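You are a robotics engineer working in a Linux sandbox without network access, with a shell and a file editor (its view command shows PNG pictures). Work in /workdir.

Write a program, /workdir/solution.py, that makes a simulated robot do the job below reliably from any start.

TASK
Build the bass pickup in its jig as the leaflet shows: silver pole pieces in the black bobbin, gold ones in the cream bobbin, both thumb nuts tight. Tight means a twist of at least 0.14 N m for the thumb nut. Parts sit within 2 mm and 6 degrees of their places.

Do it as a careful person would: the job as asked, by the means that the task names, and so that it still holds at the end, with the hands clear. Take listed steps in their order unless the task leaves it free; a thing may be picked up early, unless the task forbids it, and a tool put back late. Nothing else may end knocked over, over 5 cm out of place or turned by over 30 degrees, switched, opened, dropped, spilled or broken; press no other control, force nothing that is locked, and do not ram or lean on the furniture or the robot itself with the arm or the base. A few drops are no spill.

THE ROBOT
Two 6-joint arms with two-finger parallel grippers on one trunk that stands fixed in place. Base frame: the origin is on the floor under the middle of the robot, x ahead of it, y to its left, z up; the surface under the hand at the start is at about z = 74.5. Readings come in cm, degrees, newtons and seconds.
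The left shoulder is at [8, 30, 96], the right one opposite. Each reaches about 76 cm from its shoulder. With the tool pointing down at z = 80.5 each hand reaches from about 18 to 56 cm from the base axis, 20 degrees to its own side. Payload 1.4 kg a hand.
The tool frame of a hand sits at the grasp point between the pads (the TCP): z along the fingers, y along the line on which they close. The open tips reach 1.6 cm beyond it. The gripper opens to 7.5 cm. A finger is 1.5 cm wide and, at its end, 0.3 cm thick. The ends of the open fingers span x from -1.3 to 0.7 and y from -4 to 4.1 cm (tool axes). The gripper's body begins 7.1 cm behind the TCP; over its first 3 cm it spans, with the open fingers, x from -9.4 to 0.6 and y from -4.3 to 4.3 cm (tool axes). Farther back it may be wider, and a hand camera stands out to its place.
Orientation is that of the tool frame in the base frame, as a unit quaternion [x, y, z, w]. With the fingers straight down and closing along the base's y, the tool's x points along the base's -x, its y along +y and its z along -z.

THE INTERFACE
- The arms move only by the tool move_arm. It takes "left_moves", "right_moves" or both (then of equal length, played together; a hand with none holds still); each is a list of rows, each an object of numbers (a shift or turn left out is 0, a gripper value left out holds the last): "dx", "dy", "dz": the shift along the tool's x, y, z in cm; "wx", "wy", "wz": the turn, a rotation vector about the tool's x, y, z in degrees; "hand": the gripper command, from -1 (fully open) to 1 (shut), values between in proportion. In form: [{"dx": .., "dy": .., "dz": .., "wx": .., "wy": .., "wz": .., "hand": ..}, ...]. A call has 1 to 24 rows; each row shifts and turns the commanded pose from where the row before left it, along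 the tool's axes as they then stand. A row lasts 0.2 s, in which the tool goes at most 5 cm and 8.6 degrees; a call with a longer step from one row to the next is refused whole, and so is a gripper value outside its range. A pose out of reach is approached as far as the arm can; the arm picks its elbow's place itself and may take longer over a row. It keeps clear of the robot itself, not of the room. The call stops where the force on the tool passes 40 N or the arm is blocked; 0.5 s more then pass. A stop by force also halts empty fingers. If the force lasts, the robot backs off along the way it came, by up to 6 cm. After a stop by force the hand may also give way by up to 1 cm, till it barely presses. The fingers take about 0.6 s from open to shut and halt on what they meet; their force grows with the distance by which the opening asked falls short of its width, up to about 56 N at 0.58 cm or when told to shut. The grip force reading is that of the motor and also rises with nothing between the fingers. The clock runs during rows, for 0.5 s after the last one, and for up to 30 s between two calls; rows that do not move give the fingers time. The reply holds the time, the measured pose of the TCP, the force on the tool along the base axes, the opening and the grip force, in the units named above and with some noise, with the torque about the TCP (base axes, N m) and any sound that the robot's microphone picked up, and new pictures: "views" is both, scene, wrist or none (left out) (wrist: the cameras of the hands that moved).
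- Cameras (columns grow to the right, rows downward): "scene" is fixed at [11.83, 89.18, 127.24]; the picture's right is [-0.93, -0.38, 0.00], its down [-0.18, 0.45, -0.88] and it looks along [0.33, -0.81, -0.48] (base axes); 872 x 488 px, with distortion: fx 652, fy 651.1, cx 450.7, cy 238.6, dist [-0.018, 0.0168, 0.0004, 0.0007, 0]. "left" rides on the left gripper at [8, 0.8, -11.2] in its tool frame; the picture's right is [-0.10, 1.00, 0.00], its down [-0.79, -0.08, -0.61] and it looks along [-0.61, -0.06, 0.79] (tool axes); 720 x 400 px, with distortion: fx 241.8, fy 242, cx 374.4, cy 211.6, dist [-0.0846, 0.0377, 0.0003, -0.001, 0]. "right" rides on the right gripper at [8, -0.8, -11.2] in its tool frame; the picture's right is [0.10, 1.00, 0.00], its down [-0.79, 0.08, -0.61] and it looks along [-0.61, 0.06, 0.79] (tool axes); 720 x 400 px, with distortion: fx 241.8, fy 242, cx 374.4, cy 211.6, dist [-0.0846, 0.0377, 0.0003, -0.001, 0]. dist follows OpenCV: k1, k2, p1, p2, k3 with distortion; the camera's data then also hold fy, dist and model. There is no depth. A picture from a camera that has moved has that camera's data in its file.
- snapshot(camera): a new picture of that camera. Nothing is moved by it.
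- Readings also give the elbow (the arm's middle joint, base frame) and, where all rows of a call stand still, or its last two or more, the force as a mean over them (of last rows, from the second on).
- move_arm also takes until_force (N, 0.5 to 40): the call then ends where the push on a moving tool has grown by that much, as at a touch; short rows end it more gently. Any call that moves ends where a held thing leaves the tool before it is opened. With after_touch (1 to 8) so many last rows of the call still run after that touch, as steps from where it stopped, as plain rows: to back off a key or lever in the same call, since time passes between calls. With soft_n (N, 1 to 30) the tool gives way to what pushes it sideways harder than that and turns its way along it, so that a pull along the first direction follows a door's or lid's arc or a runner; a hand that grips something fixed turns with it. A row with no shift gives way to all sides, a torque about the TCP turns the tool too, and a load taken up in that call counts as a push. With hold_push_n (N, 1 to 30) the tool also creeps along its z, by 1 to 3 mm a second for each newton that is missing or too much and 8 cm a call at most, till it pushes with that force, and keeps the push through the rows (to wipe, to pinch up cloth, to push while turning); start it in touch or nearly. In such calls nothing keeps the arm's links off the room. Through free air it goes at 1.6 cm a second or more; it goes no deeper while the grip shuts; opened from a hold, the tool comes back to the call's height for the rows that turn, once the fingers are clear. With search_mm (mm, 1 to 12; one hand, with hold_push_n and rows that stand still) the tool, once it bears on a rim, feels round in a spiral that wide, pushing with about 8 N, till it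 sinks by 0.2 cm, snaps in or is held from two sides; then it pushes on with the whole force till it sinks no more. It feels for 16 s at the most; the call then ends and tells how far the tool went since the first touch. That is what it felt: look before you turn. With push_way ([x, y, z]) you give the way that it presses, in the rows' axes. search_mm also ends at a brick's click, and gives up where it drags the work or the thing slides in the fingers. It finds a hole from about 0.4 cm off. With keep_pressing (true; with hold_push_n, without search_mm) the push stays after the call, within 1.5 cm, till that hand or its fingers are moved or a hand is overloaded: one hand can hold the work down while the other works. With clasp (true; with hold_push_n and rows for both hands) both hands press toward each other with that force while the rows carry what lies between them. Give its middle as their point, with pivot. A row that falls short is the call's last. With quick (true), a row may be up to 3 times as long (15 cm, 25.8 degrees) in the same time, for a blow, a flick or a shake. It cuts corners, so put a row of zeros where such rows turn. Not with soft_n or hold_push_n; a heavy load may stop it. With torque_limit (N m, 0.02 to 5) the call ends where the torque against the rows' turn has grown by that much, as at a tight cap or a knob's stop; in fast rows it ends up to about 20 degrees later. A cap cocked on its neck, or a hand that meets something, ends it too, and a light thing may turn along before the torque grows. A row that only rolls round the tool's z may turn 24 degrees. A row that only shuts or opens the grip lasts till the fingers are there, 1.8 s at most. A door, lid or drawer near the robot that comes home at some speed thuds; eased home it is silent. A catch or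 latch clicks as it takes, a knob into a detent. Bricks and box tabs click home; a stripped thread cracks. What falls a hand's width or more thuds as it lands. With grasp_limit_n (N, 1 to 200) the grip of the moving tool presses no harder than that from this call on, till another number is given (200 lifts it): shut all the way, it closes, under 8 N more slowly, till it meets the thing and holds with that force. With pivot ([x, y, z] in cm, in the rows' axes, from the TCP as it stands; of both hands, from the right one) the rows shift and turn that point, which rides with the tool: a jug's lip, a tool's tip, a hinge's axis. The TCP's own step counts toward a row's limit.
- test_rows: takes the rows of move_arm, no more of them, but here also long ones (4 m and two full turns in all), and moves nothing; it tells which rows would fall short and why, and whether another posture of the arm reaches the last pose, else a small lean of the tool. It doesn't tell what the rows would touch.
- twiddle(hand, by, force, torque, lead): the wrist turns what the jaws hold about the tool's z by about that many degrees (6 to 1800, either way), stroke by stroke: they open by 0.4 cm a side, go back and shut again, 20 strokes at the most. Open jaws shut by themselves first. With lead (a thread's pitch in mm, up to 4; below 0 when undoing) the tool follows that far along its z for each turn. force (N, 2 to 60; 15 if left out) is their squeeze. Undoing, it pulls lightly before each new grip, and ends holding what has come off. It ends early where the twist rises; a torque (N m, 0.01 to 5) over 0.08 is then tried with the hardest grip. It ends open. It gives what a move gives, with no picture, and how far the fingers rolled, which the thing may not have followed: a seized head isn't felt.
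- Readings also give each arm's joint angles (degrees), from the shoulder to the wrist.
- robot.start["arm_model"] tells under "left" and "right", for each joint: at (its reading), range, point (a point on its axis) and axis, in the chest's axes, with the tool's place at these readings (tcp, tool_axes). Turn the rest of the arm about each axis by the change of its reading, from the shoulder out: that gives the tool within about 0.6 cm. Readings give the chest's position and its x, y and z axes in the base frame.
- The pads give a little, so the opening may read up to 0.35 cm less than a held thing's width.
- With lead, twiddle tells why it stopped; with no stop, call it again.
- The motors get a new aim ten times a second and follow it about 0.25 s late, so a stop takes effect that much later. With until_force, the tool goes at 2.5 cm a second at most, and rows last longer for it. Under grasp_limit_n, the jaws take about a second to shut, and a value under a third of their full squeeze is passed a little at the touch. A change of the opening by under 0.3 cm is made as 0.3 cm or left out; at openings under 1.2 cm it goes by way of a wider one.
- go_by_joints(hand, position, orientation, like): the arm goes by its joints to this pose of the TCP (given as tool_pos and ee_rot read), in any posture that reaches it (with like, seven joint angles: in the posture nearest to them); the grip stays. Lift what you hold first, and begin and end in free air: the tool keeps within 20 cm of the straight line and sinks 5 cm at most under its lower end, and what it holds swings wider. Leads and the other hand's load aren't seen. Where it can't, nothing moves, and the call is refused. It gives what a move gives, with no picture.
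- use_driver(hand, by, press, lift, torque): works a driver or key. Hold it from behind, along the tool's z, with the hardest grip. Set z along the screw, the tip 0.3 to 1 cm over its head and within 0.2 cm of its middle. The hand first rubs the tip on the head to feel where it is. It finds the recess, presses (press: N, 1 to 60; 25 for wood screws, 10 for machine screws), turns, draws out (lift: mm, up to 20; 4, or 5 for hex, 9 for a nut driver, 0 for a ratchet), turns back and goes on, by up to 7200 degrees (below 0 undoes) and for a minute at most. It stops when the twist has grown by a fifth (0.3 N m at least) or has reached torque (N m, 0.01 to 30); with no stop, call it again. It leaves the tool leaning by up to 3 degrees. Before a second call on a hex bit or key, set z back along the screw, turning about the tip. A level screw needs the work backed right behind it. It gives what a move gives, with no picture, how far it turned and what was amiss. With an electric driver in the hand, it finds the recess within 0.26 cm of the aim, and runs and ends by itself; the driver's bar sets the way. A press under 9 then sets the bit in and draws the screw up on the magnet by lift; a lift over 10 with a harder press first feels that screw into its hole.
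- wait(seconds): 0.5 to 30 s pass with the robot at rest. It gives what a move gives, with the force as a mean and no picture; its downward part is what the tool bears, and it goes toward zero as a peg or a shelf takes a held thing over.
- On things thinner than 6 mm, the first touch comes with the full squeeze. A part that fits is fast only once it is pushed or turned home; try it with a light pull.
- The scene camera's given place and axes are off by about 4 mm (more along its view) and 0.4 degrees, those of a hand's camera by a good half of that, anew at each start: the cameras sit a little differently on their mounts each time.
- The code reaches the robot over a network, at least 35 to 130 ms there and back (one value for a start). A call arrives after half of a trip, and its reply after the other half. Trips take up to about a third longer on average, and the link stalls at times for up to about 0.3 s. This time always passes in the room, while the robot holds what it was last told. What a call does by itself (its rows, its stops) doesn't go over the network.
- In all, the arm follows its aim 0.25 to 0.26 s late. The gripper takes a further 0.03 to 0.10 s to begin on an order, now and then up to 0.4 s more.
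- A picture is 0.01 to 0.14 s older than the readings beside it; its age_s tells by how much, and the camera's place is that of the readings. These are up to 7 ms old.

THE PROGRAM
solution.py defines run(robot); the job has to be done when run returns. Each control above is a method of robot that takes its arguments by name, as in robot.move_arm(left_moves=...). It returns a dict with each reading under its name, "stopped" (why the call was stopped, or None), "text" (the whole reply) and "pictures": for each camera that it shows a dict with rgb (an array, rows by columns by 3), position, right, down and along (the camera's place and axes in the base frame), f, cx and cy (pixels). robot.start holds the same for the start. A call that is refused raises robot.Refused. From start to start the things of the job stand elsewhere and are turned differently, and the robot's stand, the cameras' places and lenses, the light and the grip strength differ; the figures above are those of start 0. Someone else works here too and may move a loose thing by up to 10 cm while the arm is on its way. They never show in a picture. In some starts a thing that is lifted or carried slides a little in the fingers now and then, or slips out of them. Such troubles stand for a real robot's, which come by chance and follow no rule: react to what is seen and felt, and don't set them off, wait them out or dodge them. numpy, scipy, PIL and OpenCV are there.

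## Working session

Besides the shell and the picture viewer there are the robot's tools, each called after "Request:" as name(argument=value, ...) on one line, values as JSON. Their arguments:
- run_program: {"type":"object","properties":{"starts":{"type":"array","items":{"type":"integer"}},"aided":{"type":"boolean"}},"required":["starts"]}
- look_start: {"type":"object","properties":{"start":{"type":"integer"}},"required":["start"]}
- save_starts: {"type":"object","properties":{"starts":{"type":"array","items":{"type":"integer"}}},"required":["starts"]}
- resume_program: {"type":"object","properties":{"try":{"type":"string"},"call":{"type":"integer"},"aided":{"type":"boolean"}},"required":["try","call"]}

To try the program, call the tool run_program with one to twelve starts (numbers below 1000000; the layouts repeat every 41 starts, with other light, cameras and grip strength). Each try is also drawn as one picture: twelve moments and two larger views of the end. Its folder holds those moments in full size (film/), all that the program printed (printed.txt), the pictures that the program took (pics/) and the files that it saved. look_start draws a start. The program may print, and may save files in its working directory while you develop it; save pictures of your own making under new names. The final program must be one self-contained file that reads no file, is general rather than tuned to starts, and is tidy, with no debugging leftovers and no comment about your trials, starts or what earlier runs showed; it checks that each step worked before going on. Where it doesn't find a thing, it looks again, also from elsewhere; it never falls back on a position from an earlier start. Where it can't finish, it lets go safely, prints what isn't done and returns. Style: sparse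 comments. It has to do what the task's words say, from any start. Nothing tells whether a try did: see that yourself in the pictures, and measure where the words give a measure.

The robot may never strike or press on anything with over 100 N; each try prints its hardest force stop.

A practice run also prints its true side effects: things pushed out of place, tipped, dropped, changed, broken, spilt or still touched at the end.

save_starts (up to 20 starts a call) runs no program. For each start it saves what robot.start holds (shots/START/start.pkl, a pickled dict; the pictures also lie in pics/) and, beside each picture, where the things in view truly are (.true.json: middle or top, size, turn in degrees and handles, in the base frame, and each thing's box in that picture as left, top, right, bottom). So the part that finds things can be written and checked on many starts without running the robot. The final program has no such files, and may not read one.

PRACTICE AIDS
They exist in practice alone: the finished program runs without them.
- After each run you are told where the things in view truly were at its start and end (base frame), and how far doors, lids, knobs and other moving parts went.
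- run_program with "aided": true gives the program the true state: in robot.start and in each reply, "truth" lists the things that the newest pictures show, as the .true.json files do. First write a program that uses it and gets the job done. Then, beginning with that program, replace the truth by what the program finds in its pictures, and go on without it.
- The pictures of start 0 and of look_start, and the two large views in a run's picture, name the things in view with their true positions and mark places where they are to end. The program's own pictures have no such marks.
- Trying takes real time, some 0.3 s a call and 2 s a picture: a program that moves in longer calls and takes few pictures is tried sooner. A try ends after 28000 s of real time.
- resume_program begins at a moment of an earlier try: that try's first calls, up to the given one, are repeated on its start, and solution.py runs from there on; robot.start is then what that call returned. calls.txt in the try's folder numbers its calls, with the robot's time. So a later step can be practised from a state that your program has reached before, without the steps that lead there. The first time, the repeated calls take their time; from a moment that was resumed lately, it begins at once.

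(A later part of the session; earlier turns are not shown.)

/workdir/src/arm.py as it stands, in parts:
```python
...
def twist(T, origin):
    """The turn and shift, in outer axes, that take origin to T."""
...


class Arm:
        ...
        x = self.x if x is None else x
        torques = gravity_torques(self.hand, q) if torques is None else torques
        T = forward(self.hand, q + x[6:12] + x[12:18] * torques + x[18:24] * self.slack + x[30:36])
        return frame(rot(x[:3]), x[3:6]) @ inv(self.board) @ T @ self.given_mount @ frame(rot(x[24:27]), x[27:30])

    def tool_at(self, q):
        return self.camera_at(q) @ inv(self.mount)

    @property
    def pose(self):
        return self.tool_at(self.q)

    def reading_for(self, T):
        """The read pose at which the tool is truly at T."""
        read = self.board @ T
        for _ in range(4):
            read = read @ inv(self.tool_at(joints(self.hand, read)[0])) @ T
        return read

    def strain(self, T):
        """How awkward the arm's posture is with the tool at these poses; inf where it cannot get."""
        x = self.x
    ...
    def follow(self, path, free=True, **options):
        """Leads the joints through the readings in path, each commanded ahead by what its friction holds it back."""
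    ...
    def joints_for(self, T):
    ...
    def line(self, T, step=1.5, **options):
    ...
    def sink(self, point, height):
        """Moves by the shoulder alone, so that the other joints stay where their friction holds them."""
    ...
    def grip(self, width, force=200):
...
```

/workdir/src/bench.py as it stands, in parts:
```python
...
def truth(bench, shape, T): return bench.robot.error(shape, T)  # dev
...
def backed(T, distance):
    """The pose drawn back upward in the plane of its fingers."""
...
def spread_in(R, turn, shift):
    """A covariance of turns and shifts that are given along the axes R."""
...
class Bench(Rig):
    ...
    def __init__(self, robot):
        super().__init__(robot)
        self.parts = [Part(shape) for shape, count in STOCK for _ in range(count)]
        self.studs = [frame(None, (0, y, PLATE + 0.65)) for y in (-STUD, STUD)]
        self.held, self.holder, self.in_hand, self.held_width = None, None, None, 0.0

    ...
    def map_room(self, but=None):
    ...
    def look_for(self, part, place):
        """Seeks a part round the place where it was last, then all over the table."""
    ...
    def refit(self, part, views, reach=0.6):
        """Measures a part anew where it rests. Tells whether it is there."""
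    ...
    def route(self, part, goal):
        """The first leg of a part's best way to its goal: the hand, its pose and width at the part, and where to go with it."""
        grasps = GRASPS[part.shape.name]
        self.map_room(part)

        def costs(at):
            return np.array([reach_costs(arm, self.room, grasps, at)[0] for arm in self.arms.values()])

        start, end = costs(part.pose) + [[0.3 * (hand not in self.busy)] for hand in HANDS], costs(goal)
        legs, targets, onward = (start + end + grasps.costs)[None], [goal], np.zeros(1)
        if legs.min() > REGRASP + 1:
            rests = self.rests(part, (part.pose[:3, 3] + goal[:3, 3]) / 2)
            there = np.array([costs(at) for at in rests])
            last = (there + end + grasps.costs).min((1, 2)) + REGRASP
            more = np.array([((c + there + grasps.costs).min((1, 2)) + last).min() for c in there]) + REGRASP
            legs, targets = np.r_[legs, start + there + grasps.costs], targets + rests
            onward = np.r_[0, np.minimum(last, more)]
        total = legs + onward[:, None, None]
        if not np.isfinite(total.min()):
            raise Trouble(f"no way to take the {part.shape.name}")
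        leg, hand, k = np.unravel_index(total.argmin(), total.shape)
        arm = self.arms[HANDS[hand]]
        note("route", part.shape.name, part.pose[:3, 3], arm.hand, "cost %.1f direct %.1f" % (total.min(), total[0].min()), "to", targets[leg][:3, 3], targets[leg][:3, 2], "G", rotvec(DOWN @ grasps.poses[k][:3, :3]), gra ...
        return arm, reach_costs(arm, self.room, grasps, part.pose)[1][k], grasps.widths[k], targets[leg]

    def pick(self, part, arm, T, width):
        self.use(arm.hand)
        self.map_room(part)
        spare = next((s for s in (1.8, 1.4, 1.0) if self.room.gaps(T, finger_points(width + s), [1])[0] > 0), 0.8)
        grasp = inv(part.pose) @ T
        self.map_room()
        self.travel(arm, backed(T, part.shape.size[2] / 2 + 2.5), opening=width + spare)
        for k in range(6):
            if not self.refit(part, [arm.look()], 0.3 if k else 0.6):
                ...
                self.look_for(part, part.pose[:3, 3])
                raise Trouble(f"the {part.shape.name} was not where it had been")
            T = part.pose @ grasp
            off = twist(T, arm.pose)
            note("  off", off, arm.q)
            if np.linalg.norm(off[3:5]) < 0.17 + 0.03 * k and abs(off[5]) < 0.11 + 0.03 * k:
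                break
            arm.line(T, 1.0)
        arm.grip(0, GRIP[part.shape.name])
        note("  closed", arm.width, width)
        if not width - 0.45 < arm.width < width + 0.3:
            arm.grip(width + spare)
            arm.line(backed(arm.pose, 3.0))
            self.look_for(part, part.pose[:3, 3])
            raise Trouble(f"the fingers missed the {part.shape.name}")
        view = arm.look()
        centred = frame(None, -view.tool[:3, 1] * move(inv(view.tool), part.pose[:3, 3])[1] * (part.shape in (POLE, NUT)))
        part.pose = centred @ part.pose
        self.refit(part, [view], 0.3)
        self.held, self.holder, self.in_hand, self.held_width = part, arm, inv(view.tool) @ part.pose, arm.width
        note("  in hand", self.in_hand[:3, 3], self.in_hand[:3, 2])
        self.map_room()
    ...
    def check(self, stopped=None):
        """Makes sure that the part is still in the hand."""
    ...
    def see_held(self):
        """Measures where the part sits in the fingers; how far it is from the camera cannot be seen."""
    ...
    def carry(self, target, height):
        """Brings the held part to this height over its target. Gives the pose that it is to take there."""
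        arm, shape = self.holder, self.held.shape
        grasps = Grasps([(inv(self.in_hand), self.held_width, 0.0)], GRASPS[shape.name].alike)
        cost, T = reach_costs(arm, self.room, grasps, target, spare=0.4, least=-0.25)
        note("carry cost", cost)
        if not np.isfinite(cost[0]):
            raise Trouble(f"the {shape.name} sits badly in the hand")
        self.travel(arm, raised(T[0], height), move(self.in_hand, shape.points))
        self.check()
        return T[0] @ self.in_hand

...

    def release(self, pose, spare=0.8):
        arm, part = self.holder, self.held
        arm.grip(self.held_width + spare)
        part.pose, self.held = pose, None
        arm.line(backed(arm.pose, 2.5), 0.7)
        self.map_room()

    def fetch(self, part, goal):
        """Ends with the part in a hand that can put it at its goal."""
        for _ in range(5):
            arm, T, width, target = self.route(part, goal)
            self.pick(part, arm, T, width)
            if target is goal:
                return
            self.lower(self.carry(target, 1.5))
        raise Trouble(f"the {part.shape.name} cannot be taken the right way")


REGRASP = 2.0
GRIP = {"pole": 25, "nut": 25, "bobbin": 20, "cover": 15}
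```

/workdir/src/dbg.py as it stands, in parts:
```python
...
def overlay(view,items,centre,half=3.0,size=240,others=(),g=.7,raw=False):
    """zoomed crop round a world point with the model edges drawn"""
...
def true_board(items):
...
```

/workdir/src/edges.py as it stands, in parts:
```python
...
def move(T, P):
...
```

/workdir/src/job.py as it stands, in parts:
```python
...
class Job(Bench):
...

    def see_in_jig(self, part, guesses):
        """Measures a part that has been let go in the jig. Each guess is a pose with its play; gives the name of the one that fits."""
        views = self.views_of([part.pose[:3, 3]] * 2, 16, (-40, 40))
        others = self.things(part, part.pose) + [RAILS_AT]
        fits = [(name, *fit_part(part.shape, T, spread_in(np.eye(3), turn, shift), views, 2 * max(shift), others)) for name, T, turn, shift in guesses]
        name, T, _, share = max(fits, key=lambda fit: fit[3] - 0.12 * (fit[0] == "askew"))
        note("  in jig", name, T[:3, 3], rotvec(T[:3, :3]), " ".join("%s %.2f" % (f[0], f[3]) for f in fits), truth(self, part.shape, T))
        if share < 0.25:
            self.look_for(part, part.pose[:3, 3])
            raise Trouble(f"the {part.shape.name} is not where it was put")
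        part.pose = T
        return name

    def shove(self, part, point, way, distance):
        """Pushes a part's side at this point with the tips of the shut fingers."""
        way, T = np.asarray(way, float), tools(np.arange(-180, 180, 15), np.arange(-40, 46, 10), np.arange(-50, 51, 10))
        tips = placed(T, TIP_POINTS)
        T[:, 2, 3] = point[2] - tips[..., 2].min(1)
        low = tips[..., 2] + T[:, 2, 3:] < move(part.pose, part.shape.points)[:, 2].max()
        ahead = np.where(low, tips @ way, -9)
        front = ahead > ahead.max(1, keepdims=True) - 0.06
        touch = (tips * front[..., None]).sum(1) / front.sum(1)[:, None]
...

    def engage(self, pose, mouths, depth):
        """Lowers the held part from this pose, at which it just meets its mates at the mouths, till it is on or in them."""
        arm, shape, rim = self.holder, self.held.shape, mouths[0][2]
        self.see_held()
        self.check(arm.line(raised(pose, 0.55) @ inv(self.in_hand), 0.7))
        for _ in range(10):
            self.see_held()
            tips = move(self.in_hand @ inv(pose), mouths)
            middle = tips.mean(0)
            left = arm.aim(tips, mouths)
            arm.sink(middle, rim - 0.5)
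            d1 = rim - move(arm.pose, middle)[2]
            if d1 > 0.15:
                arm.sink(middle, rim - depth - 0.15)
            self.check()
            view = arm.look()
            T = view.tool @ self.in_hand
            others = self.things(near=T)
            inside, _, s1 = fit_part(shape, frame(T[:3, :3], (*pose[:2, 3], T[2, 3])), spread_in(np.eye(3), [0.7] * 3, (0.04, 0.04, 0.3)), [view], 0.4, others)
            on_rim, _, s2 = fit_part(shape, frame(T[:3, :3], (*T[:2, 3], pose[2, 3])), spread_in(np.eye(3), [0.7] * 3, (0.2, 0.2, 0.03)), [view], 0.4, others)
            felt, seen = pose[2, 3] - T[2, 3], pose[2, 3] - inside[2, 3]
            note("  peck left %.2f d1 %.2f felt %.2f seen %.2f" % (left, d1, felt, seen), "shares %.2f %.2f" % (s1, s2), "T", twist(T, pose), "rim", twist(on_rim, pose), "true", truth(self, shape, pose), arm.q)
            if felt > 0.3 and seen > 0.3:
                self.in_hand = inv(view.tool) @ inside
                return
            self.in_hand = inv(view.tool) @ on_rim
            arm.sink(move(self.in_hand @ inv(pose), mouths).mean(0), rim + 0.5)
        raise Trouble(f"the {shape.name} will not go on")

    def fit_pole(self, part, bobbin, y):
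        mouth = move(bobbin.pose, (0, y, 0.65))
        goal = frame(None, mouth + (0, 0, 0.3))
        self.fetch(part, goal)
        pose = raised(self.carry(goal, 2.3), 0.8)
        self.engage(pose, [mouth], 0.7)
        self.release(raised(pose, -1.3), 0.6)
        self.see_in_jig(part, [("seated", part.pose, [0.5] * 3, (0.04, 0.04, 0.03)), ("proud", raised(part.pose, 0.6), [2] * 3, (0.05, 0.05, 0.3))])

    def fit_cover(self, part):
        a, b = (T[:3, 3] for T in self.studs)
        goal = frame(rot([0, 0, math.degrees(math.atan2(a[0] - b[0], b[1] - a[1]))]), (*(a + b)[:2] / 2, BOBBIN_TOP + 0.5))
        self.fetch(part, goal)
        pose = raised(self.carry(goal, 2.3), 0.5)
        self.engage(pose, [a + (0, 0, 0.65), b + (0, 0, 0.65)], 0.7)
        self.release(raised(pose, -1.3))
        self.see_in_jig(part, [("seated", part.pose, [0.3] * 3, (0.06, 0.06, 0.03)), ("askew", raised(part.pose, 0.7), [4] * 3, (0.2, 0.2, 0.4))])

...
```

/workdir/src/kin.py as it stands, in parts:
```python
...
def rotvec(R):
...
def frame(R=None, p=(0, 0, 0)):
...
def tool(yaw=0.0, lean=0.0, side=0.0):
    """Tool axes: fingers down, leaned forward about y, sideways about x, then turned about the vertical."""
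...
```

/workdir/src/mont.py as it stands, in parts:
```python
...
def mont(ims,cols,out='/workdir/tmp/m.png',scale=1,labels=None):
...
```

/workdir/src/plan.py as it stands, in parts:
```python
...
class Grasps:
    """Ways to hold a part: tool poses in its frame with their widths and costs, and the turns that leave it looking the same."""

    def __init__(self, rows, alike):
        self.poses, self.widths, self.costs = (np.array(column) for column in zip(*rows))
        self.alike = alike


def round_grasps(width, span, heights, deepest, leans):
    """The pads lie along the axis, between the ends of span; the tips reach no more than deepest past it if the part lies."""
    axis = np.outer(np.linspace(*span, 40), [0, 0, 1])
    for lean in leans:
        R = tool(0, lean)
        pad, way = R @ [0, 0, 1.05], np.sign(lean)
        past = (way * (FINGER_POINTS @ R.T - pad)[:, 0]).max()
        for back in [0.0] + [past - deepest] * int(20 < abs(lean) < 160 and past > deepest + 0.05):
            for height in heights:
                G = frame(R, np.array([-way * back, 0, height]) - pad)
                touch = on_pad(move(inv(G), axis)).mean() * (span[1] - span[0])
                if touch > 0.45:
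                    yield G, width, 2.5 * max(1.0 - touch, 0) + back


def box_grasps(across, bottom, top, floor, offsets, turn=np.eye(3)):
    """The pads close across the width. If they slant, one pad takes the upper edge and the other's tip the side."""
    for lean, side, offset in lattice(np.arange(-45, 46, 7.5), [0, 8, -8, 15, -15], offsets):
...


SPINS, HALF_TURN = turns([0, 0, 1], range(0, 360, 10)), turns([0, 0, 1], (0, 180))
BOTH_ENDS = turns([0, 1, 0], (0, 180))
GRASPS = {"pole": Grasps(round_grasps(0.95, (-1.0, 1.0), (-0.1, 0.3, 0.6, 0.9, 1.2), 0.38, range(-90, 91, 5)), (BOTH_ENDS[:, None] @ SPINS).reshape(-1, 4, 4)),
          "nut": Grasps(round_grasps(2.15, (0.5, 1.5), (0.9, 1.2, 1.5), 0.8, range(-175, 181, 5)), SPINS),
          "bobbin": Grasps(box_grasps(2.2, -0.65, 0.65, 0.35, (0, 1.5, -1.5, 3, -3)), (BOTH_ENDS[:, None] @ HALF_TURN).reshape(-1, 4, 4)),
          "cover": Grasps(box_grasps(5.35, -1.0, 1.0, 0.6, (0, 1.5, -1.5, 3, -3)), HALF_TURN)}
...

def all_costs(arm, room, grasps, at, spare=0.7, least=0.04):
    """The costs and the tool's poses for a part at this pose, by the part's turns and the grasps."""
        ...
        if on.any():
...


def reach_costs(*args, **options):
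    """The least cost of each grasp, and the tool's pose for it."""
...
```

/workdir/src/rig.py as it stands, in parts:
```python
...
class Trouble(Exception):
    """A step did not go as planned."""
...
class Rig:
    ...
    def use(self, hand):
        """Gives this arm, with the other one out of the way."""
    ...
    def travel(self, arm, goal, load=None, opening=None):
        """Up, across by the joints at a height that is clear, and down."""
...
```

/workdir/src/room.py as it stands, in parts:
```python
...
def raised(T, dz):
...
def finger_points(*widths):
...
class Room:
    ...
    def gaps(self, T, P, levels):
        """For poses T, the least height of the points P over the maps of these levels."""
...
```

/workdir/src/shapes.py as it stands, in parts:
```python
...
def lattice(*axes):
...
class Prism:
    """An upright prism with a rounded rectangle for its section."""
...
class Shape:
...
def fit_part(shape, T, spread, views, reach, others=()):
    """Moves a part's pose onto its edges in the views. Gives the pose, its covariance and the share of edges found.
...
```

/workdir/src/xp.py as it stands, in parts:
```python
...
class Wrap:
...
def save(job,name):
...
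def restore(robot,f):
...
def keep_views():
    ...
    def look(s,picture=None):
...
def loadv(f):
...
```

Request:
resume_program(try="030_start0", call=103, aided=true)

```text
start 0: the program ran to its end; ended at 238 s after 96 calls; force stops 0; side effects: none; picture: runs/033_start0/film.png
truly, at the start (base frame, cm): wound bobbin middle [38.6, 30.0, 76.0], turned 79.0 degrees; pole piece middle [47.1, 21.5, 76.5], turned -180.0 degrees; pole piece middle [35.7, -21.8, 75.6], turned 71.0 degrees; pole piece middle [48.8, 47.9, 75.6], turned 6.0 degrees; pole piece middle [37.8, 20.1, 76.5], turned 158.0 degrees; wound bobbin middle [57.3, 14.7, 76.0], turned 99.0 degrees; pole piece middle [28.6, -11.8, 75.6], turned -88.0 degrees; pole piece middle [30.2, 2.8, 75.6], turned -21.0 degrees; pole piece middle [42.8, 3.8, 76.5], turned 109.0 degrees; pole piece middle [29.2, 14.9, 75.6], turned -11.0 degrees; bass pickup cover middle [60.7, -8.7, 76.4], turned -115.0 degrees; thumb nut middle [48.6, -15.4, 76.4], turned -23.0 degrees; thumb nut middle [46.4, -0.1, 76.5], turned 63.0 degrees; pickup baseplate middle [49.5, 10.0, 78.2], turned -90.0 degrees; pickup kit board middle [49.5, 10.0, 76.1], turned -90.0 degrees; yellow band t-shirt middle [51.2, 60.8, 78.0], its own corners (two of the hem, then the upper outer ends) [[55.4, 63.4, 74.6], [51.5, 59.7, 74.6], [39.9, 63.5, 74.6], [48.2, 64.4, 74.6]], the middle of its top edge [48.1, 62.9, 80.3], 16% lying open
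truly, at the end (base frame, cm): wound bobbin middle [37.1, 29.7, 76.0], turned 78.0 degrees; pole piece middle [47.1, 21.5, 76.5], turned -180.0 degrees; pole piece middle [35.7, -21.8, 75.6], turned 71.0 degrees; pole piece middle [48.8, 47.9, 75.6], turned 6.0 degrees; pole piece middle [37.8, 20.1, 76.5], turned 158.0 degrees; wound bobbin middle [50.7, 10.0, 78.3], turned 90.0 degrees; pole piece middle [28.6, -11.8, 75.6], turned -88.0 degrees; pole piece middle [30.2, 2.8, 75.6], turned -21.0 degrees; pole piece middle [42.8, 3.8, 76.5], turned 109.0 degrees; pole piece middle [29.2, 14.9, 75.6], turned -11.0 degrees; bass pickup cover middle [60.7, -8.7, 76.4], turned -115.0 degrees; thumb nut middle [48.6, -15.4, 76.4], turned -23.0 degrees; thumb nut middle [46.6, 0.0, 76.4], turned 31.0 degrees; pickup baseplate middle [49.5, 10.0, 78.2], turned -90.0 degrees; pickup kit board middle [49.5, 10.0, 76.1], turned -90.0 degrees; yellow band t-shirt middle [51.2, 60.8, 78.0], its own corners (two of the hem, then the upper outer ends) [[55.4, 63.4, 74.6], [51.5, 59.7, 74.6], [39.9, 63.5, 74.6], [48.2, 64.4, 74.6]], the middle of its top edge [48.1, 62.9, 80.3], 16% lying open
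```

```bash
cd /workdir; grep -v "    aim" runs/033_start0/log.txt | cut -c1-220
```

```text
== lean 40 0.45 10 [inf 0.7 inf inf]
  refit bobbin share 0.58 [ 0.09  0.26  0.08  0.03  0.01 -0.02] [402] TRUE[-0.03 -0.01 -0.02] t0 y-11 #105
  refit bobbin share 0.58 [ 0.05  0.19  0.28  0.04  0.01 -0.02] [311] TRUE[-0.08 -0.02 -0.  ] t0 y-11 #107
aim 0.055256267835535416
 at [-0.43  0.57 -0.09 -0.13 -0.02  0.04] 5.28 [-3.7, 0.7, 3.1] TRUE[-0.08 -0.02 -0.  ] t0 y-11 #110
 shut [-0.36  0.54 -0.11 -0.12  0.01  0.02] 4.62 [-1.6, -0.2, 2.2] 12.1 TRUE[-0.08 -0.12 -0.  ] t0 y-11 #112
 up 4.62 TRUE[-0.07 -0.1   0.01] t1 y-11 #114
 shaken 4.62 TRUE[-0.06 -0.09  0.04] t1 y-11 #117
  refit bobbin share 0.59 [ 0.03  0.09  0.32 -0.28  0.01 -0.01] [385] TRUE[-0.09 -0.03  0.01] t0 y-11 #121
== lean 40 0.25 10 [ inf 0.68  inf  inf]
  refit bobbin share 0.58 [ 0.02  0.07  0.    0.01 -0.01 -0.01] [397] TRUE[-0.1  -0.02  0.01] t0 y-11 #123
  refit bobbin share 0.62 [-0.02  0.01  0.15  0.04 -0.   -0.  ] [299] TRUE[-0.14 -0.02  0.02] t0 y-11 #125
aim 0.06877766679230743
 at [ 0.05  0.75 -0.15 -0.23 -0.07 -0.15] 5.32 [-1.5, 0.8, 1.8] TRUE[-0.14 -0.02  0.02] t0 y-11 #128
 shut [ 0.07  0.75 -0.14 -0.22 -0.06 -0.16] 4.62 [-1.0, 1.4, 2.7] 11.0 TRUE[-0.14 -0.12  0.02] t0 y-11 #130
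 up 4.62 TRUE[-0.17 -0.11  0.11] t1 y-11 #132
 shaken 4.62 TRUE[-0.15 -0.19  0.04] t1 y-11 #135
  refit bobbin share 0.60 [-0.04  0.03 -0.21 -0.35 -0.11 -0.  ] [370] TRUE[-0.09 -0.01  0.02] t0 y-11 #139
== lean 30 0.3 10 [ inf 0.04  inf  inf]
  refit bobbin share 0.56 [-0.05  0.03 -0.03 -0.03 -0.01 -0.  ] [414] TRUE[-0.07  0.01  0.03] t0 y-11 #141
  refit bobbin share 0.57 [-0.05  0.04 -0.07  0.02  0.   -0.  ] [341] TRUE[-0.09  0.    0.03] t0 y-11 #143
aim 0.04907174724112079
 at [ 0.04  0.78  0.01 -0.16 -0.03 -0.09] 5.32 [-0.3, 0.3, 1.3] TRUE[-0.09  0.    0.03] t0 y-11 #146
 shut [ 0.05  0.78  0.   -0.16 -0.02 -0.1 ] 4.62 [-0.6, -0.3, 2.0] 11.3 TRUE[-0.09 -0.1   0.13] t0 y-11 #148
 up 4.62 TRUE[-0.09 -0.08  0.07] t1 y-11 #150
 shaken 4.62 TRUE[-0.09 -0.11  0.11] t1 y-11 #153
  refit bobbin share 0.55 [ 0.02  0.03 -0.2  -0.32 -0.12 -0.01] [414] TRUE[-0.07  0.02  0.03] t0 y-11 #157
== lean 45 0.4 25 [ inf 1.09  inf  inf]
  refit bobbin share 0.62 [-0.07 -0.05 -0.6   0.05 -0.    0.  ] [352] TRUE[-0.12  0.02  0.03] t0 y-11 #159
  refit bobbin share 0.63 [-0.05 -0.12 -0.09  0.03 -0.01  0.  ] [271] TRUE[-0.15  0.03  0.03] t0 y-11 #161
aim 0.04601155340174583
 at [ 0.02  1.42  0.29 -0.17 -0.07  0.  ] 5.32 [-2.2, -1.2, 2.0] TRUE[-0.15  0.03  0.03] t0 y-11 #170
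 shut [-0.04  1.43  0.29 -0.16 -0.06 -0.03] 4.58 [-0.3, -1.4, 5.0] 21.6 TRUE[-0.15 -0.17  0.03] t0 y-11 #172
 up 4.58 TRUE[-0.13 -0.16  0.12] t1 y-11 #174
 shaken 4.58 TRUE[-0.17 -0.1   0.08] t1 y-11 #177
  refit bobbin share 0.60 [-0.01  0.01  0.02 -0.3  -0.04 -0.  ] [377] TRUE[-0.05 -0.03  0.03] t0 y-11 #181
== lean 35 0.4 5 [ inf 0.49  inf  inf]
  refit bobbin share 0.60 [-0.    0.04  0.29 -0.04 -0.01  0.  ] [407] TRUE[-0.02 -0.02  0.03] t0 y-11 #183
  refit bobbin share 0.60 [ 0.06 -0.02  0.06  0.01  0.02  0.  ] [324] TRUE[-0.02 -0.04  0.03] t0 y-11 #185
aim 0.03997794599979281
 at [-0.19  1.   -0.2  -0.13 -0.01  0.04] 5.39 [0.0, -0.2, 1.9] TRUE[-0.02 -0.04  0.03] t0 y-11 #188
 shut [-0.22  1.06 -0.23 -0.06  0.01 -0.05] 4.65 [-0.2, -0.7, 2.7] 6.7 TRUE[-0.02 -0.04  0.03] t0 y-11 #190
 up 4.65 TRUE[-0.05 -0.03  0.09] t1 y-11 #192
 shaken 4.65 TRUE[-0.09 -0.07  0.09] t0 y-11 #195
  refit bobbin share 0.56 [-0.02  0.09 -0.59 -0.38 -0.01 -0.  ] [392] TRUE[-0.05 -0.04  0.03] t0 y-12 #199
```

```bash
cd /workdir; cp -r src old/src_0800; python3 - <<'EOF'
import re
p='/workdir/src/plan.py'; s=open(p).read()
s=s.replace('''    """Ways to hold a part: tool poses in its frame with their widths and costs, and the turns that leave it looking the same."""

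    def __init__(self, rows, alike):
        self.poses, self.widths, self.costs = (np.array(column) for column in zip(*rows))
''','''    """Ways to hold a part, and the turns that leave it looking the same.

    Each has a tool pose in the part's frame, a width, a cost, and the step (tool axes) that draws the fingers out of holes.
    """

    def __init__(self, rows, alike):
        self.poses, self.widths, self.costs, self.exits = (np.array(column) for column in zip(*rows))
''')
s=s.replace("yield G, width, 2.5 * max(1.0 - touch, 0) + back","yield G, width, 2.5 * max(1.0 - touch, 0) + back, np.zeros(3)")
a=s.index('def box_grasps'); b=s.index('SPINS, HALF_TURN')
s=s[:a]+'''def side_grasps(across, bottom):
    """The pads close across the width."""
    for lean, offset in lattice(np.arange(-45, 46, 7.5), (0, 1.5, -1.5, 3, -3)):
        R = tool(90, lean)
        G = frame(R, (0, offset - (R @ [0, 0, 1.2])[1], bottom - (FINGER_POINTS @ R.T)[:, 2].min()))
        yield G, across, abs(lean) / 60 + (offset / 2.2) ** 2, np.zeros(3)


def hole_grasps(top, rows):
    """The front corners of the fingers dip into the outer holes of a row and pinch what lies between them."""
    for lean, x in lattice(np.arange(20, 56, 5), rows):
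        R, slope = tool(0, lean), math.tan(math.radians(lean))
        depth = min(0.4, 0.95 / (slope + 1 / slope))
        corner = np.array([x + depth * (slope - 1 / slope) / 2, 0, top - depth])
        yield frame(R, corner - R @ [0.65, 0, 1.6]), 4.7, 4 * (0.4 - depth), R.T @ [0, 0, 0.9]


'''+s[b:]
a=s.index('          "bobbin": Grasps'); b=s.index('def all_costs')
s=s[:a]+'''          "bobbin": Grasps([*side_grasps(2.2, -0.3), *hole_grasps(0.65, [0])], (BOTH_ENDS[:, None] @ HALF_TURN).reshape(-1, 4, 4)),
          "cover": Grasps([*side_grasps(5.35, -0.1), *hole_grasps(1.05, [ROW, -ROW])], HALF_TURN)}


'''+s[b:]
open(p,'w').write(s)

p='/workdir/src/bench.py'; s=open(p).read()
s=s.replace("self.held, self.holder, self.in_hand, self.held_width = None, None, None, 0.0","self.held, self.holder, self.in_hand, self.held_width, self.exit = None, None, None, 0.0, None")
s=s.replace('''the hand, its pose and width at the part, and where to go with it."""''','''the hand, its pose at the part, the grasp's number, and where to go."""''')
s=s.replace("reach_costs(arm, self.room, grasps, part.pose)[1][k], grasps.widths[k], targets[leg]","reach_costs(arm, self.room, grasps, part.pose)[1][k], k, targets[leg]")
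s=s.replace("costs(goal)\n","costs(goal)\n        if part.shape is BOBBIN:\n            end[:, ~grasps.exits.any(1)] = np.inf\n")
a=s.index('    def pick('); b=s.index('        arm.grip(0, GRIP')
s=s[:a]+'''    def pick(self, part, arm, T, number):
        self.use(arm.hand)
        self.map_room(part)
        grasps, grasp = GRASPS[part.shape.name], inv(part.pose) @ T
        width, self.exit = grasps.widths[number], frame(None, grasps.exits[number])
        in_holes = grasps.exits[number].any()
        spare = 0.65 if in_holes else next((s for s in (1.8, 1.4, 1.0) if self.room.gaps(T, finger_points(width + s), [1])[0] > 0), 0.8)
        self.map_room()
        self.travel(arm, backed(T @ self.exit, 2.0 if in_holes else part.shape.size[2] / 2 + 2.5), opening=width + spare)
        stops = [grasp @ self.exit] * int(in_holes) + [grasp]
        for k in range(8):
            if not self.refit(part, [arm.look()], 0.3 if k else 0.6):
                arm.line(backed(arm.pose, 3.0))
                self.look_for(part, part.pose[:3, 3])
                raise Trouble(f"the {part.shape.name} was not where it had been")
            off = twist(part.pose @ stops[0], arm.pose)
            note("  off", off, arm.q)
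            if np.linalg.norm(off[3:5]) < 0.17 + 0.03 * k and abs(off[5]) < 0.11 + 0.03 * k + 0.2 * (len(stops) - 1):
                stops.pop(0)
                if not stops:
                    break
            arm.line(part.pose @ stops[0], 1.0)
'''+s[b:]
s=s.replace('''            arm.grip(width + spare)
            arm.line(backed(arm.pose, 3.0))
''','''            arm.grip(width + spare)
            self.withdraw(arm)
''')
s=s.replace("grasps = Grasps([(inv(self.in_hand), self.held_width, 0.0)], GRASPS","grasps = Grasps([(inv(self.in_hand), self.held_width, 0.0, None)], GRASPS")
s=s.replace('''    def release(self, pose, spare=0.8):
        arm, part = self.holder, self.held
        arm.grip(self.held_width + spare)
        part.pose, self.held = pose, None
        arm.line(backed(arm.pose, 2.5), 0.7)
        self.map_room()
''','''    def release(self, pose):
        arm, part = self.holder, self.held
        arm.grip(self.held_width + 0.7)
        part.pose, self.held = pose, None
        self.withdraw(arm)
        self.map_room()

    def withdraw(self, arm):
        out = arm.pose @ self.exit
        arm.follow([arm.joints_for(backed(out, height)) for height in (0, 0.6, 1.2, 1.9, 2.6)])
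''')
s=s.replace('''            arm, T, width, target = self.route(part, goal)
            self.pick(part, arm, T, width)''','''            arm, T, number, target = self.route(part, goal)
            self.pick(part, arm, T, number)''')
s=s.replace('"bobbin": 20, "cover": 15','"bobbin": 12, "cover": 12')
open(p,'w').write(s)

p='/workdir/src/job.py'; s=open(p).read()
a=s.index('    def shove('); b=s.index('    def engage(')
s=s[:a]+'''    def rub(self, pose, shifts):
        """Leads the held part through these shifts from a pose that lies below what it rests on, so that it can drop in."""
        arm, base = self.holder, pose @ inv(self.in_hand)
        corners = np.r_[[arm.pose[:3, 3] - base[:3, 3]], np.c_[shifts, np.zeros(len(shifts))]]
        path = [p for a, b in zip(corners, corners[1:]) for p in np.linspace(a, b, 2 + int(np.linalg.norm(b - a) / 0.15))[1:]]
        self.check(arm.follow([arm.joints_for(frame(None, p) @ base) for p in path], free=False))

    def fit_bobbin(self, part, x):
        """Sets the bobbin down a little toward the middle rib and rubs it outward into its pocket."""
        arm, out = self.holder, np.sign(x)
        seat = self.plate @ frame(None, (x, 0, 0.65))
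        self.fetch(part, seat)
        pose = self.carry(seat, 2.0)
        arm = self.holder
        ends = [(x - 0.06 * out, y, 0.35) for y in (-4.0, 4.0)]
        on_rails = frame(None, self.plate[:3, :3] @ (-0.06 * out, 0, 0.35)) @ pose
        self.hover(raised(on_rails, 0.95), raised(self.plate, 0.95), ends)
        tips = move(self.in_hand @ inv(on_rails), move(self.plate, ends))
        arm.sink(tips.mean(0), PLATE + 0.1)
        arm.look(); note("  down", twist(arm.pose @ self.in_hand, pose), truth(self, BOBBIN, pose))
        self.rub(raised(on_rails, -0.3), [(0, 0.35), (0, -0.35), (0, 0), (0.4 * out, 0), (0.25 * out, 0.3), (0.25 * out, -0.3), (0, 0)])
        arm.look(); note("  rubbed", twist(arm.pose @ self.in_hand, pose), truth(self, BOBBIN, pose))
        self.release(seat)
        guesses = [("seated", seat, (0.2, 0.3, 0.4), (0.06, 0.06, 0.015)), ("askew", raised(seat, 0.35), (1, 3, 2), (0.3, 0.3, 0.15))]
        guesses += [("askew", raised(seat, 0.2) @ frame(rot([0, s, 0])), (0.5, 1.5, 1), (0.25, 0.1, 0.04)) for s in (11, -11)]
        guesses += [("askew", raised(seat, 0.17) @ frame(rot([s, 0, 0])), (0.2, 0.3, 0.4), (0.06, 0.2, 0.015)) for s in (2.3, -2.3)]
        if self.see_in_jig(part, guesses) != "seated":
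            raise Trouble("the bobbin is not down in its pocket")

    def hover(self, pose, base, mouths):
        mouths = move(base, mouths)
        self.see_held()
        self.check(self.holder.line(raised(pose, 0.55) @ inv(self.in_hand), 0.7))
        self.see_held()
        note("  hover", self.holder.aim(move(self.in_hand @ inv(pose), mouths), mouths))

'''+s[b:]
s=s.replace('''key=lambda fit: fit[3] - 0.12 * (fit[0] == "askew"))''','''key=lambda fit: fit[3] - 0.04 * (fit[0] == "askew"))''')
s=s.replace("self.release(raised(pose, -1.3), 0.6)","self.release(raised(pose, -1.3))")
s=s.replace('''    def see_in_jig(''','''    @property
    def plate(self):
        a, b = (T[:3, 3] for T in self.studs)
        return frame(rot([0, 0, math.degrees(math.atan2(a[0] - b[0], b[1] - a[1]))]), (*(a + b)[:2] / 2, PLATE))

    def see_in_jig(''')
open(p,'w').write(s)
EOF
cat > solution.py <<'EOF'
import sys
sys.path.insert(0,'/workdir/src')
from xp import *
def run(robot):
    j=restore(robot,'/workdir/runs/030_start0/cream.state'); keep_views()
    black,cream=sorted((p for p in j.parts if p.shape is BOBBIN),key=lambda p:p.tint)
    print(j.plate[:3,3],rotvec(j.plate[:3,:3]),cream.pose[:3,3],j.robot.plate())
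    for k in range(5):
      try:
        j.fit_bobbin(black,-ROW); save(j,'black%d'%k)
      except Exception: traceback.print_exc(file=sys.stdout)
    sys.stdout=j.robot.out
EOF
cat > lg <<'EOF'
#!/bin/bash
# lg run [pattern]
f=$(ls -d /workdir/runs/$1*| head -1)/log.txt
if [ -n "$2" ]; then grep -E "$2" $f | cut -c1-${3:-200}; else grep -v "    aim" $f | cut -c1-200; fi
EOF
chmod +x lg; cd src; python3 -c "import job"
```

```text
(no output)
```

Request:
resume_program(try="030_start0", call=103, aided=true)

```text
start 0: the program ran to its end; ended at 347 s after 167 calls; force stops 0; side effects: none; picture: runs/034_start0/film.png
truly, at the start (base frame, cm): wound bobbin middle [38.6, 30.0, 76.0], turned 79.0 degrees; pole piece middle [47.1, 21.5, 76.5], turned -180.0 degrees; pole piece middle [35.7, -21.8, 75.6], turned 71.0 degrees; pole piece middle [48.8, 47.9, 75.6], turned 6.0 degrees; pole piece middle [37.8, 20.1, 76.5], turned 158.0 degrees; wound bobbin middle [57.3, 14.7, 76.0], turned 99.0 degrees; pole piece middle [28.6, -11.8, 75.6], turned -88.0 degrees; pole piece middle [30.2, 2.8, 75.6], turned -21.0 degrees; pole piece middle [42.8, 3.8, 76.5], turned 109.0 degrees; pole piece middle [29.2, 14.9, 75.6], turned -11.0 degrees; bass pickup cover middle [60.7, -8.7, 76.4], turned -115.0 degrees; thumb nut middle [48.6, -15.4, 76.4], turned -23.0 degrees; thumb nut middle [46.4, -0.1, 76.5], turned 63.0 degrees; pickup baseplate middle [49.5, 10.0, 78.2], turned -90.0 degrees; pickup kit board middle [49.5, 10.0, 76.1], turned -90.0 degrees; yellow band t-shirt middle [51.2, 60.8, 78.0], its own corners (two of the hem, then the upper outer ends) [[55.4, 63.4, 74.6], [51.5, 59.7, 74.6], [39.9, 63.5, 74.6], [48.2, 64.4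, 74.6]], the middle of its top edge [48.1, 62.9, 80.3], 16% lying open
truly, at the end (base frame, cm): wound bobbin middle [48.3, 10.0, 78.6], turned 90.0 degrees; pole piece middle [47.1, 21.5, 76.5], turned -180.0 degrees; pole piece middle [35.7, -21.8, 75.6], turned 71.0 degrees; pole piece middle [48.8, 47.9, 75.6], turned 6.0 degrees; pole piece middle [37.8, 20.1, 76.5], turned 158.0 degrees; wound bobbin middle [50.7, 9.9, 78.3], turned 90.0 degrees; pole piece middle [28.6, -11.8, 75.6], turned -88.0 degrees; pole piece middle [30.2, 2.8, 75.6], turned -21.0 degrees; pole piece middle [42.8, 3.8, 76.5], turned 109.0 degrees; pole piece middle [29.2, 14.9, 75.6], turned -11.0 degrees; bass pickup cover middle [60.7, -8.7, 76.4], turned -115.0 degrees; thumb nut middle [48.6, -15.4, 76.4], turned -23.0 degrees; thumb nut middle [46.6, 0.0, 76.4], turned 31.0 degrees; pickup baseplate middle [49.5, 9.9, 78.2], turned -90.0 degrees; pickup kit board middle [49.5, 10.0, 76.1], turned -90.0 degrees; pickup leaflet middle [78.0, 10.0, 87.8], turned -90.0 degrees
```

```bash
cd /workdir; ./lg 034 | grep -v "refit\|  off"
```

```text
[ 0.   -0.01  2.3 ] [ 0.    0.   -0.07] [ 1.2  -0.01  2.95] [(array([0. , 0. , 2.8]), -90.0)]
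route bobbin [-10.9   20.     0.63] left cost 0.2 direct 0.2 to [-1.19 -0.01  2.95] [0. 0. 1.] G [  0. -25.   0.] [-0.39  0.    2.01]
  closed 4.62 4.7
  in hand [ 0.4  -0.03  2.01] [-0.42 -0.   -0.91]
carry cost [0.04]
  held bobbin share 0.51 [ 0.05  0.31  0.13  0.01 -0.    0.01] 337 TRUE[-0.01  0.01  0.07] t1 y0 #114
  held bobbin share 0.50 [ 0.03  0.12 -0.01 -0.   -0.    0.  ] 324 TRUE[-0.03  0.01  0.06] t0 y0 #116
  hover 0.03147063282206371
  down [ 0.77  1.44 -0.13 -0.26  0.18  0.36] TRUE[-0.31  0.21  0.35] t2 y0 #121
  rubbed [ 0.07 -0.25 -0.1   0.04 -0.03 -0.03] TRUE[-0.01  0.01  0.05] t0 y0 #124
  in jig seated [-1.22 -0.01  2.94] [-0.01 -0.04 -0.22] seated 0.38 askew 0.40 askew 0.35 askew 0.38 askew 0.24 askew 0.24 TRUE[ 0.02  0.01 -0.04] t0 y0 #130
=== saved black0 call 130 time 194.0 pics 10
route bobbin [-1.22 -0.01  2.94] left cost 0.2 direct 0.2 to [-1.19 -0.01  2.95] [0. 0. 1.] G [  0. -30.   0.] [-0.47  0.    1.96]
  closed 4.62 4.7
  in hand [ 0.55 -0.04  1.93] [-0.5   0.   -0.87]
carry cost [0.11]
  held bobbin share 0.58 [-0.    0.35 -0.12  0.   -0.    0.01] 307 TRUE[-0.05  0.04  0.06] t0 y0 #141
  held bobbin share 0.59 [-0.01  0.17 -0.06 -0.   -0.    0.  ] 313 TRUE[ 0.04 -0.    0.05] t0 y0 #143
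  hover 0.08587205725660237
  down [ 0.72  1.26 -0.11 -0.31  0.17  0.38] TRUE[-0.31  0.11  0.45] t2 y0 #155
  rubbed [-0.09 -0.47  0.09  0.24 -0.21  0.35] TRUE[ 0.19 -0.29  0.35] t0 y0 #158
  in jig askew [-0.98 -0.23  3.29] [-0.12 -2.21 -0.02] seated 0.07 askew 0.55 askew 0.27 askew 0.19 askew 0.34 askew 0.40 TRUE[-0.02 -0.07  0.01] t0 y0 #164
Traceback (most recent call last):
  File "solution.py", line 10, in run
    j.fit_bobbin(black,-ROW); save(j,'black%d'%k)
    ~~~~~~~~~~~~^^^^^^^^^^^^
  File "/workdir/src/job.py", line 65, in fit_bobbin
    raise Trouble("the bobbin is not down in its pocket")
rig.Trouble: the bobbin is not down in its pocket
route bobbin [-0.98 -0.23  3.29] left cost 0.3 direct 0.3 to [-1.19 -0.01  2.95] [0. 0. 1.] G [  0. -25.   0.] [-0.39  0.    2.01]
  closed 4.62 4.7
  in hand [ 0.53 -0.03  1.95] [-0.41 -0.   -0.91]
carry cost [0.04]
  held bobbin share 0.35 [-0.06 -0.5  -0.03 -0.   -0.01  0.  ] 334 TRUE[ 0.01 -0.05  0.06] t4 y0 #175
  held bobbin share 0.50 [-0.07  0.03 -0.1   0.01 -0.    0.01] 334 TRUE[ 0.07 -0.05  0.08] t5 y0 #177
  hover 0.03691488556152575
  down [ 0.44  0.88  0.19 -0.29  0.16  0.4 ] TRUE[-0.21  0.21  0.45] t5 y0 #180
  rubbed [ 0.37 -0.14 -0.06 -0.03 -0.06  0.04] TRUE[ 0.09 -0.09  0.05] t3 y0 #183
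  in jig askew [-1.09 -0.05  2.95] [-0.02 -7.24  0.27] seated 0.37 askew 0.46 askew 0.36 askew 0.41 askew 0.24 askew 0.25 TRUE[-0.11 -0.05 -0.05] t0 y0 #189
Traceback (most recent call last):
  File "solution.py", line 10, in run
    j.fit_bobbin(black,-ROW); save(j,'black%d'%k)
    ~~~~~~~~~~~~^^^^^^^^^^^^
  File "/workdir/src/job.py", line 65, in fit_bobbin
    raise Trouble("the bobbin is not down in its pocket")
rig.Trouble: the bobbin is not down in its pocket
route bobbin [-1.09 -0.05  2.95] left cost 0.3 direct 0.3 to [-1.19 -0.01  2.95] [0. 0. 1.] G [  0. -25.   0.] [-0.39  0.    2.01]
  closed 4.62 4.7
  in hand [ 0.5  -0.03  2.02] [-0.42 -0.   -0.91]
carry cost [0.04]
  held bobbin share 0.41 [-0.02 -1.15 -0.09 -0.03 -0.   -0.01] 335 TRUE[-0.    0.03 -0.01] t7 y-1 #200
  held bobbin share 0.34 [-0.12  0.16  0.08  0.01 -0.    0.01] 350 TRUE[ 0.02 -0.01  0.06] t9 y-1 #202
  hover 0.17501674627281136
  down [ 0.36  0.7   0.09 -0.36 -0.01  0.28] TRUE[-0.41  0.01  0.25] t9 y0 #225
  rubbed [ 0.29 -0.37  0.08  0.08 -0.06  0.06] TRUE[-0.01 -0.09  0.15] t6 y0 #228
  in jig askew [-1.12 -0.05  2.94] [-0.2  -7.31 -0.01] seated 0.35 askew 0.42 askew 0.36 askew 0.35 askew 0.22 askew 0.24 TRUE[-0.08 -0.05 -0.04] t0 y0 #234
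Traceback (most recent call last):
  File "solution.py", line 10, in run
    j.fit_bobbin(black,-ROW); save(j,'black%d'%k)
    ~~~~~~~~~~~~^^^^^^^^^^^^
  File "/workdir/src/job.py", line 65, in fit_bobbin
    raise Trouble("the bobbin is not down in its pocket")
rig.Trouble: the bobbin is not down in its pocket
route bobbin [-1.12 -0.05  2.94] left cost 0.4 direct 0.4 to [-1.19 -0.01  2.95] [0. 0. 1.] G [  0. -25.   0.] [-0.39  0.    2.01]
  closed 4.62 4.7
  in hand [ 0.53 -0.03  1.93] [-0.43  0.   -0.9 ]
carry cost [0.05]
  held bobbin share 0.40 [-0.04  0.8  -0.02  0.01 -0.01  0.01] 334 TRUE[0.02 0.02 0.05] t8 y0 #245
  held bobbin share 0.44 [-0.01  0.89  0.06  0.02 -0.01  0.01] 331 TRUE[-0.02 -0.03  0.08] t7 y0 #247
  hover 0.10227628909230944
  down [ 0.9   2.53  0.09 -0.25  0.1   0.37] TRUE[-0.21  0.11  0.45] t8 y0 #261
  rubbed [ 0.87 -0.2  -0.15  0.09 -0.    0.31] TRUE[0.09 0.01 0.35] t5 y0 #264
  in jig askew [-1.1   0.05  3.07] [ 1.39 -3.37 -0.67] seated 0.27 askew 0.47 askew 0.33 askew 0.40 askew 0.44 askew 0.28 TRUE[-0.1  -0.05  0.13] t3 y0 #270
Traceback (most recent call last):
  File "solution.py", line 10, in run
    j.fit_bobbin(black,-ROW); save(j,'black%d'%k)
    ~~~~~~~~~~~~^^^^^^^^^^^^
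  File "/workdir/src/job.py", line 65, in fit_bobbin
    raise Trouble("the bobbin is not down in its pocket")
rig.Trouble: the bobbin is not down in its pocket
```

```bash
cd /workdir; cat > tmp/ov.py <<'EOF'
import sys; sys.path.insert(0,'/workdir/src')
from xp import *
ims=[]
for run,k,c,yaw in (('033_start0',161,None,0),('034_start0',114,None,0),('034_start0',189,None,0),('034_start0',187,None,0)):
    v=loadv('/workdir/runs/%s/v%04d.view'%(run,k))[0]
    B=true_board(v.truth); b=[t for t in v.truth if t['name']=='wound bobbin']
    t=min(b,key=lambda t:t['centre'][0]); T=frame(rot([0,0,t['yaw']-90]),move(inv(B),t['centre']))
    ims.append(overlay(v,[(BOBBIN,T)],T[:3,3],5.5,660,raw=True,g=.55))
mont(ims,2)
EOF
python3 tmp/ov.py
```

```text
(no output)
```

View /workdir/tmp/m.png

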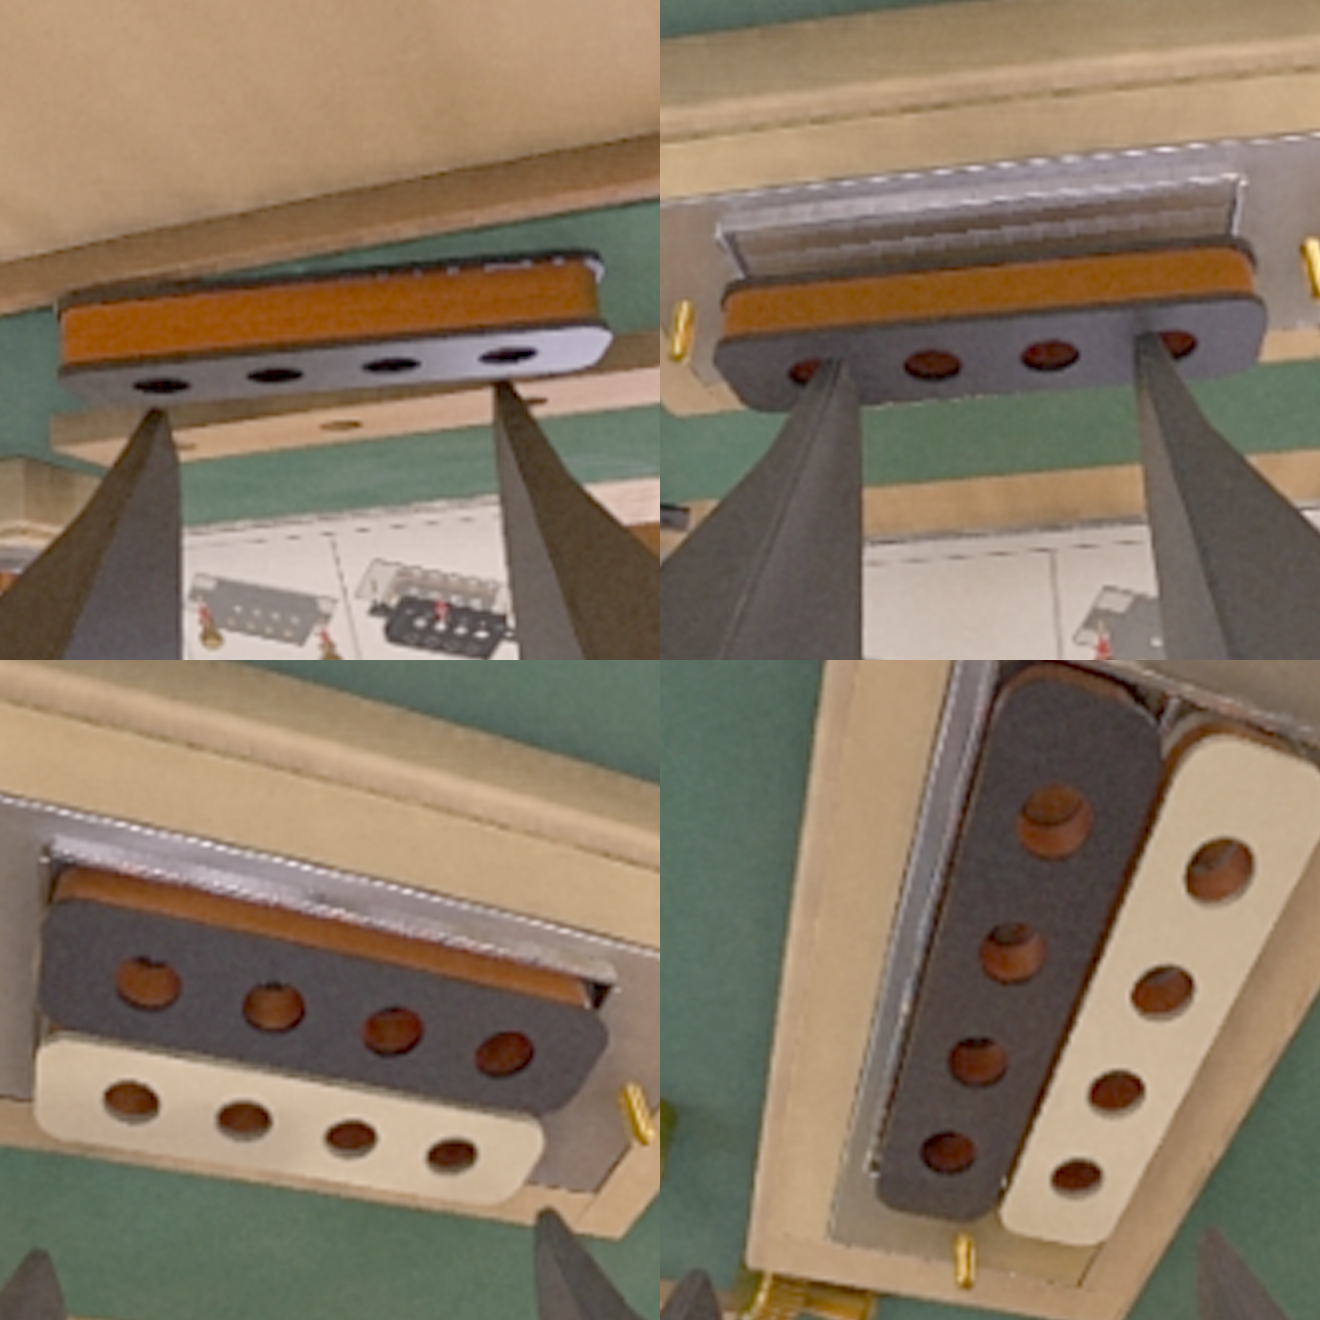

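```bash
cd /workdir; cat > tmp/bm.py <<'EOF'
import sys,glob; sys.path.insert(0,'/workdir/src')
from xp import *
data=[]
for f in sorted(glob.glob('runs/033_start0/v*.view'))[::3]+sorted(glob.glob('runs/030_start0/v*.view'))[:8]:
    v=loadv(f)[0]; B=true_board(v.truth)
    for t in v.truth:
        if t['name']=='wound bobbin' and t['tilt']<1.5:
            T=frame(rot([0,0,t['yaw']-90]),move(inv(B),t['centre']))
            if np.linalg.norm(T[:3,3]-v.T[:3,3])<20 and np.linalg.norm(T[:2,3])>5: data.append((v,T))
print(len(data))
def mk(hx,hy,r,top,fl,inset,rw,hr,cre=False):
    return Shape('bobbin',[Prism(hx,hy,r,top-fl,top),Prism(hx,hy,r,-top,fl-top),Prism(hx-inset,hy-inset,rw,fl-top,top-fl)],[((0,y,top*s),hr,s) for y in HOLE_ROW for s in (1,-1)],creases=cre)
def ev(S):
    r=[fit_part(S,T,spread_in(np.eye(3),(1,5,2),(.15,.15,.05)),[v],.2) for v,T in data]
    d=np.array([twist(x[0],T) for x,(v,T) in zip(r,data)])
    return np.mean([x[2] for x in r]),d.mean(0),d.std(0)
print(ev(BOBBIN))
p=[1.1,4.4,.63,.65,.13,.12,.55,.49]; best=ev(mk(*p)); print(best)
for step in (.03,.015):
  for k in range(len(p)):
    for s in (1,-1):
        while True:
            q=list(p); q[k]+=s*step*(3 if k in(2,6) else 1); e=ev(mk(*q))
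            if e[0]>best[0]+.001: p,best=q,e
            else: break
  print(np.round(p,3).tolist(),best)
print(ev(mk(*p,cre=True)))
EOF
time python3 tmp/bm.py
```

```text
16
(np.float64(0.6313358193011872), array([ 0.05, -0.07, -0.15,  0.06,  0.02, -0.02]), array([0.1 , 0.93, 0.29, 0.04, 0.02, 0.01]))
(np.float64(0.5824014632926509), array([-0.13, -0.72, -0.34,  0.04,  0.02,  0.01]), array([0.13, 0.8 , 0.32, 0.03, 0.02, 0.01]))
[1.1, 4.43, 0.63, 0.62, 0.16, 0.09, 0.73, 0.46] (np.float64(0.6975988353627129), array([-0.12, -0.68, -0.17,  0.  ,  0.03,  0.03]), array([0.12, 0.48, 0.23, 0.02, 0.03, 0.02]))
[1.1, 4.415, 0.585, 0.635, 0.175, 0.075, 0.73, 0.475] (np.float64(0.7298574005512735), array([-0.07, -0.37, -0.21,  0.02,  0.02,  0.02]), array([0.1 , 0.62, 0.23, 0.02, 0.03, 0.02]))
(np.float64(0.7244245908061638), array([-0.02, -0.24, -0.2 ,  0.02,  0.02,  0.02]), array([0.1 , 0.69, 0.23, 0.02, 0.02, 0.02]))
real	0m12.063s
user	0m11.649s
sys	0m0.178s
```

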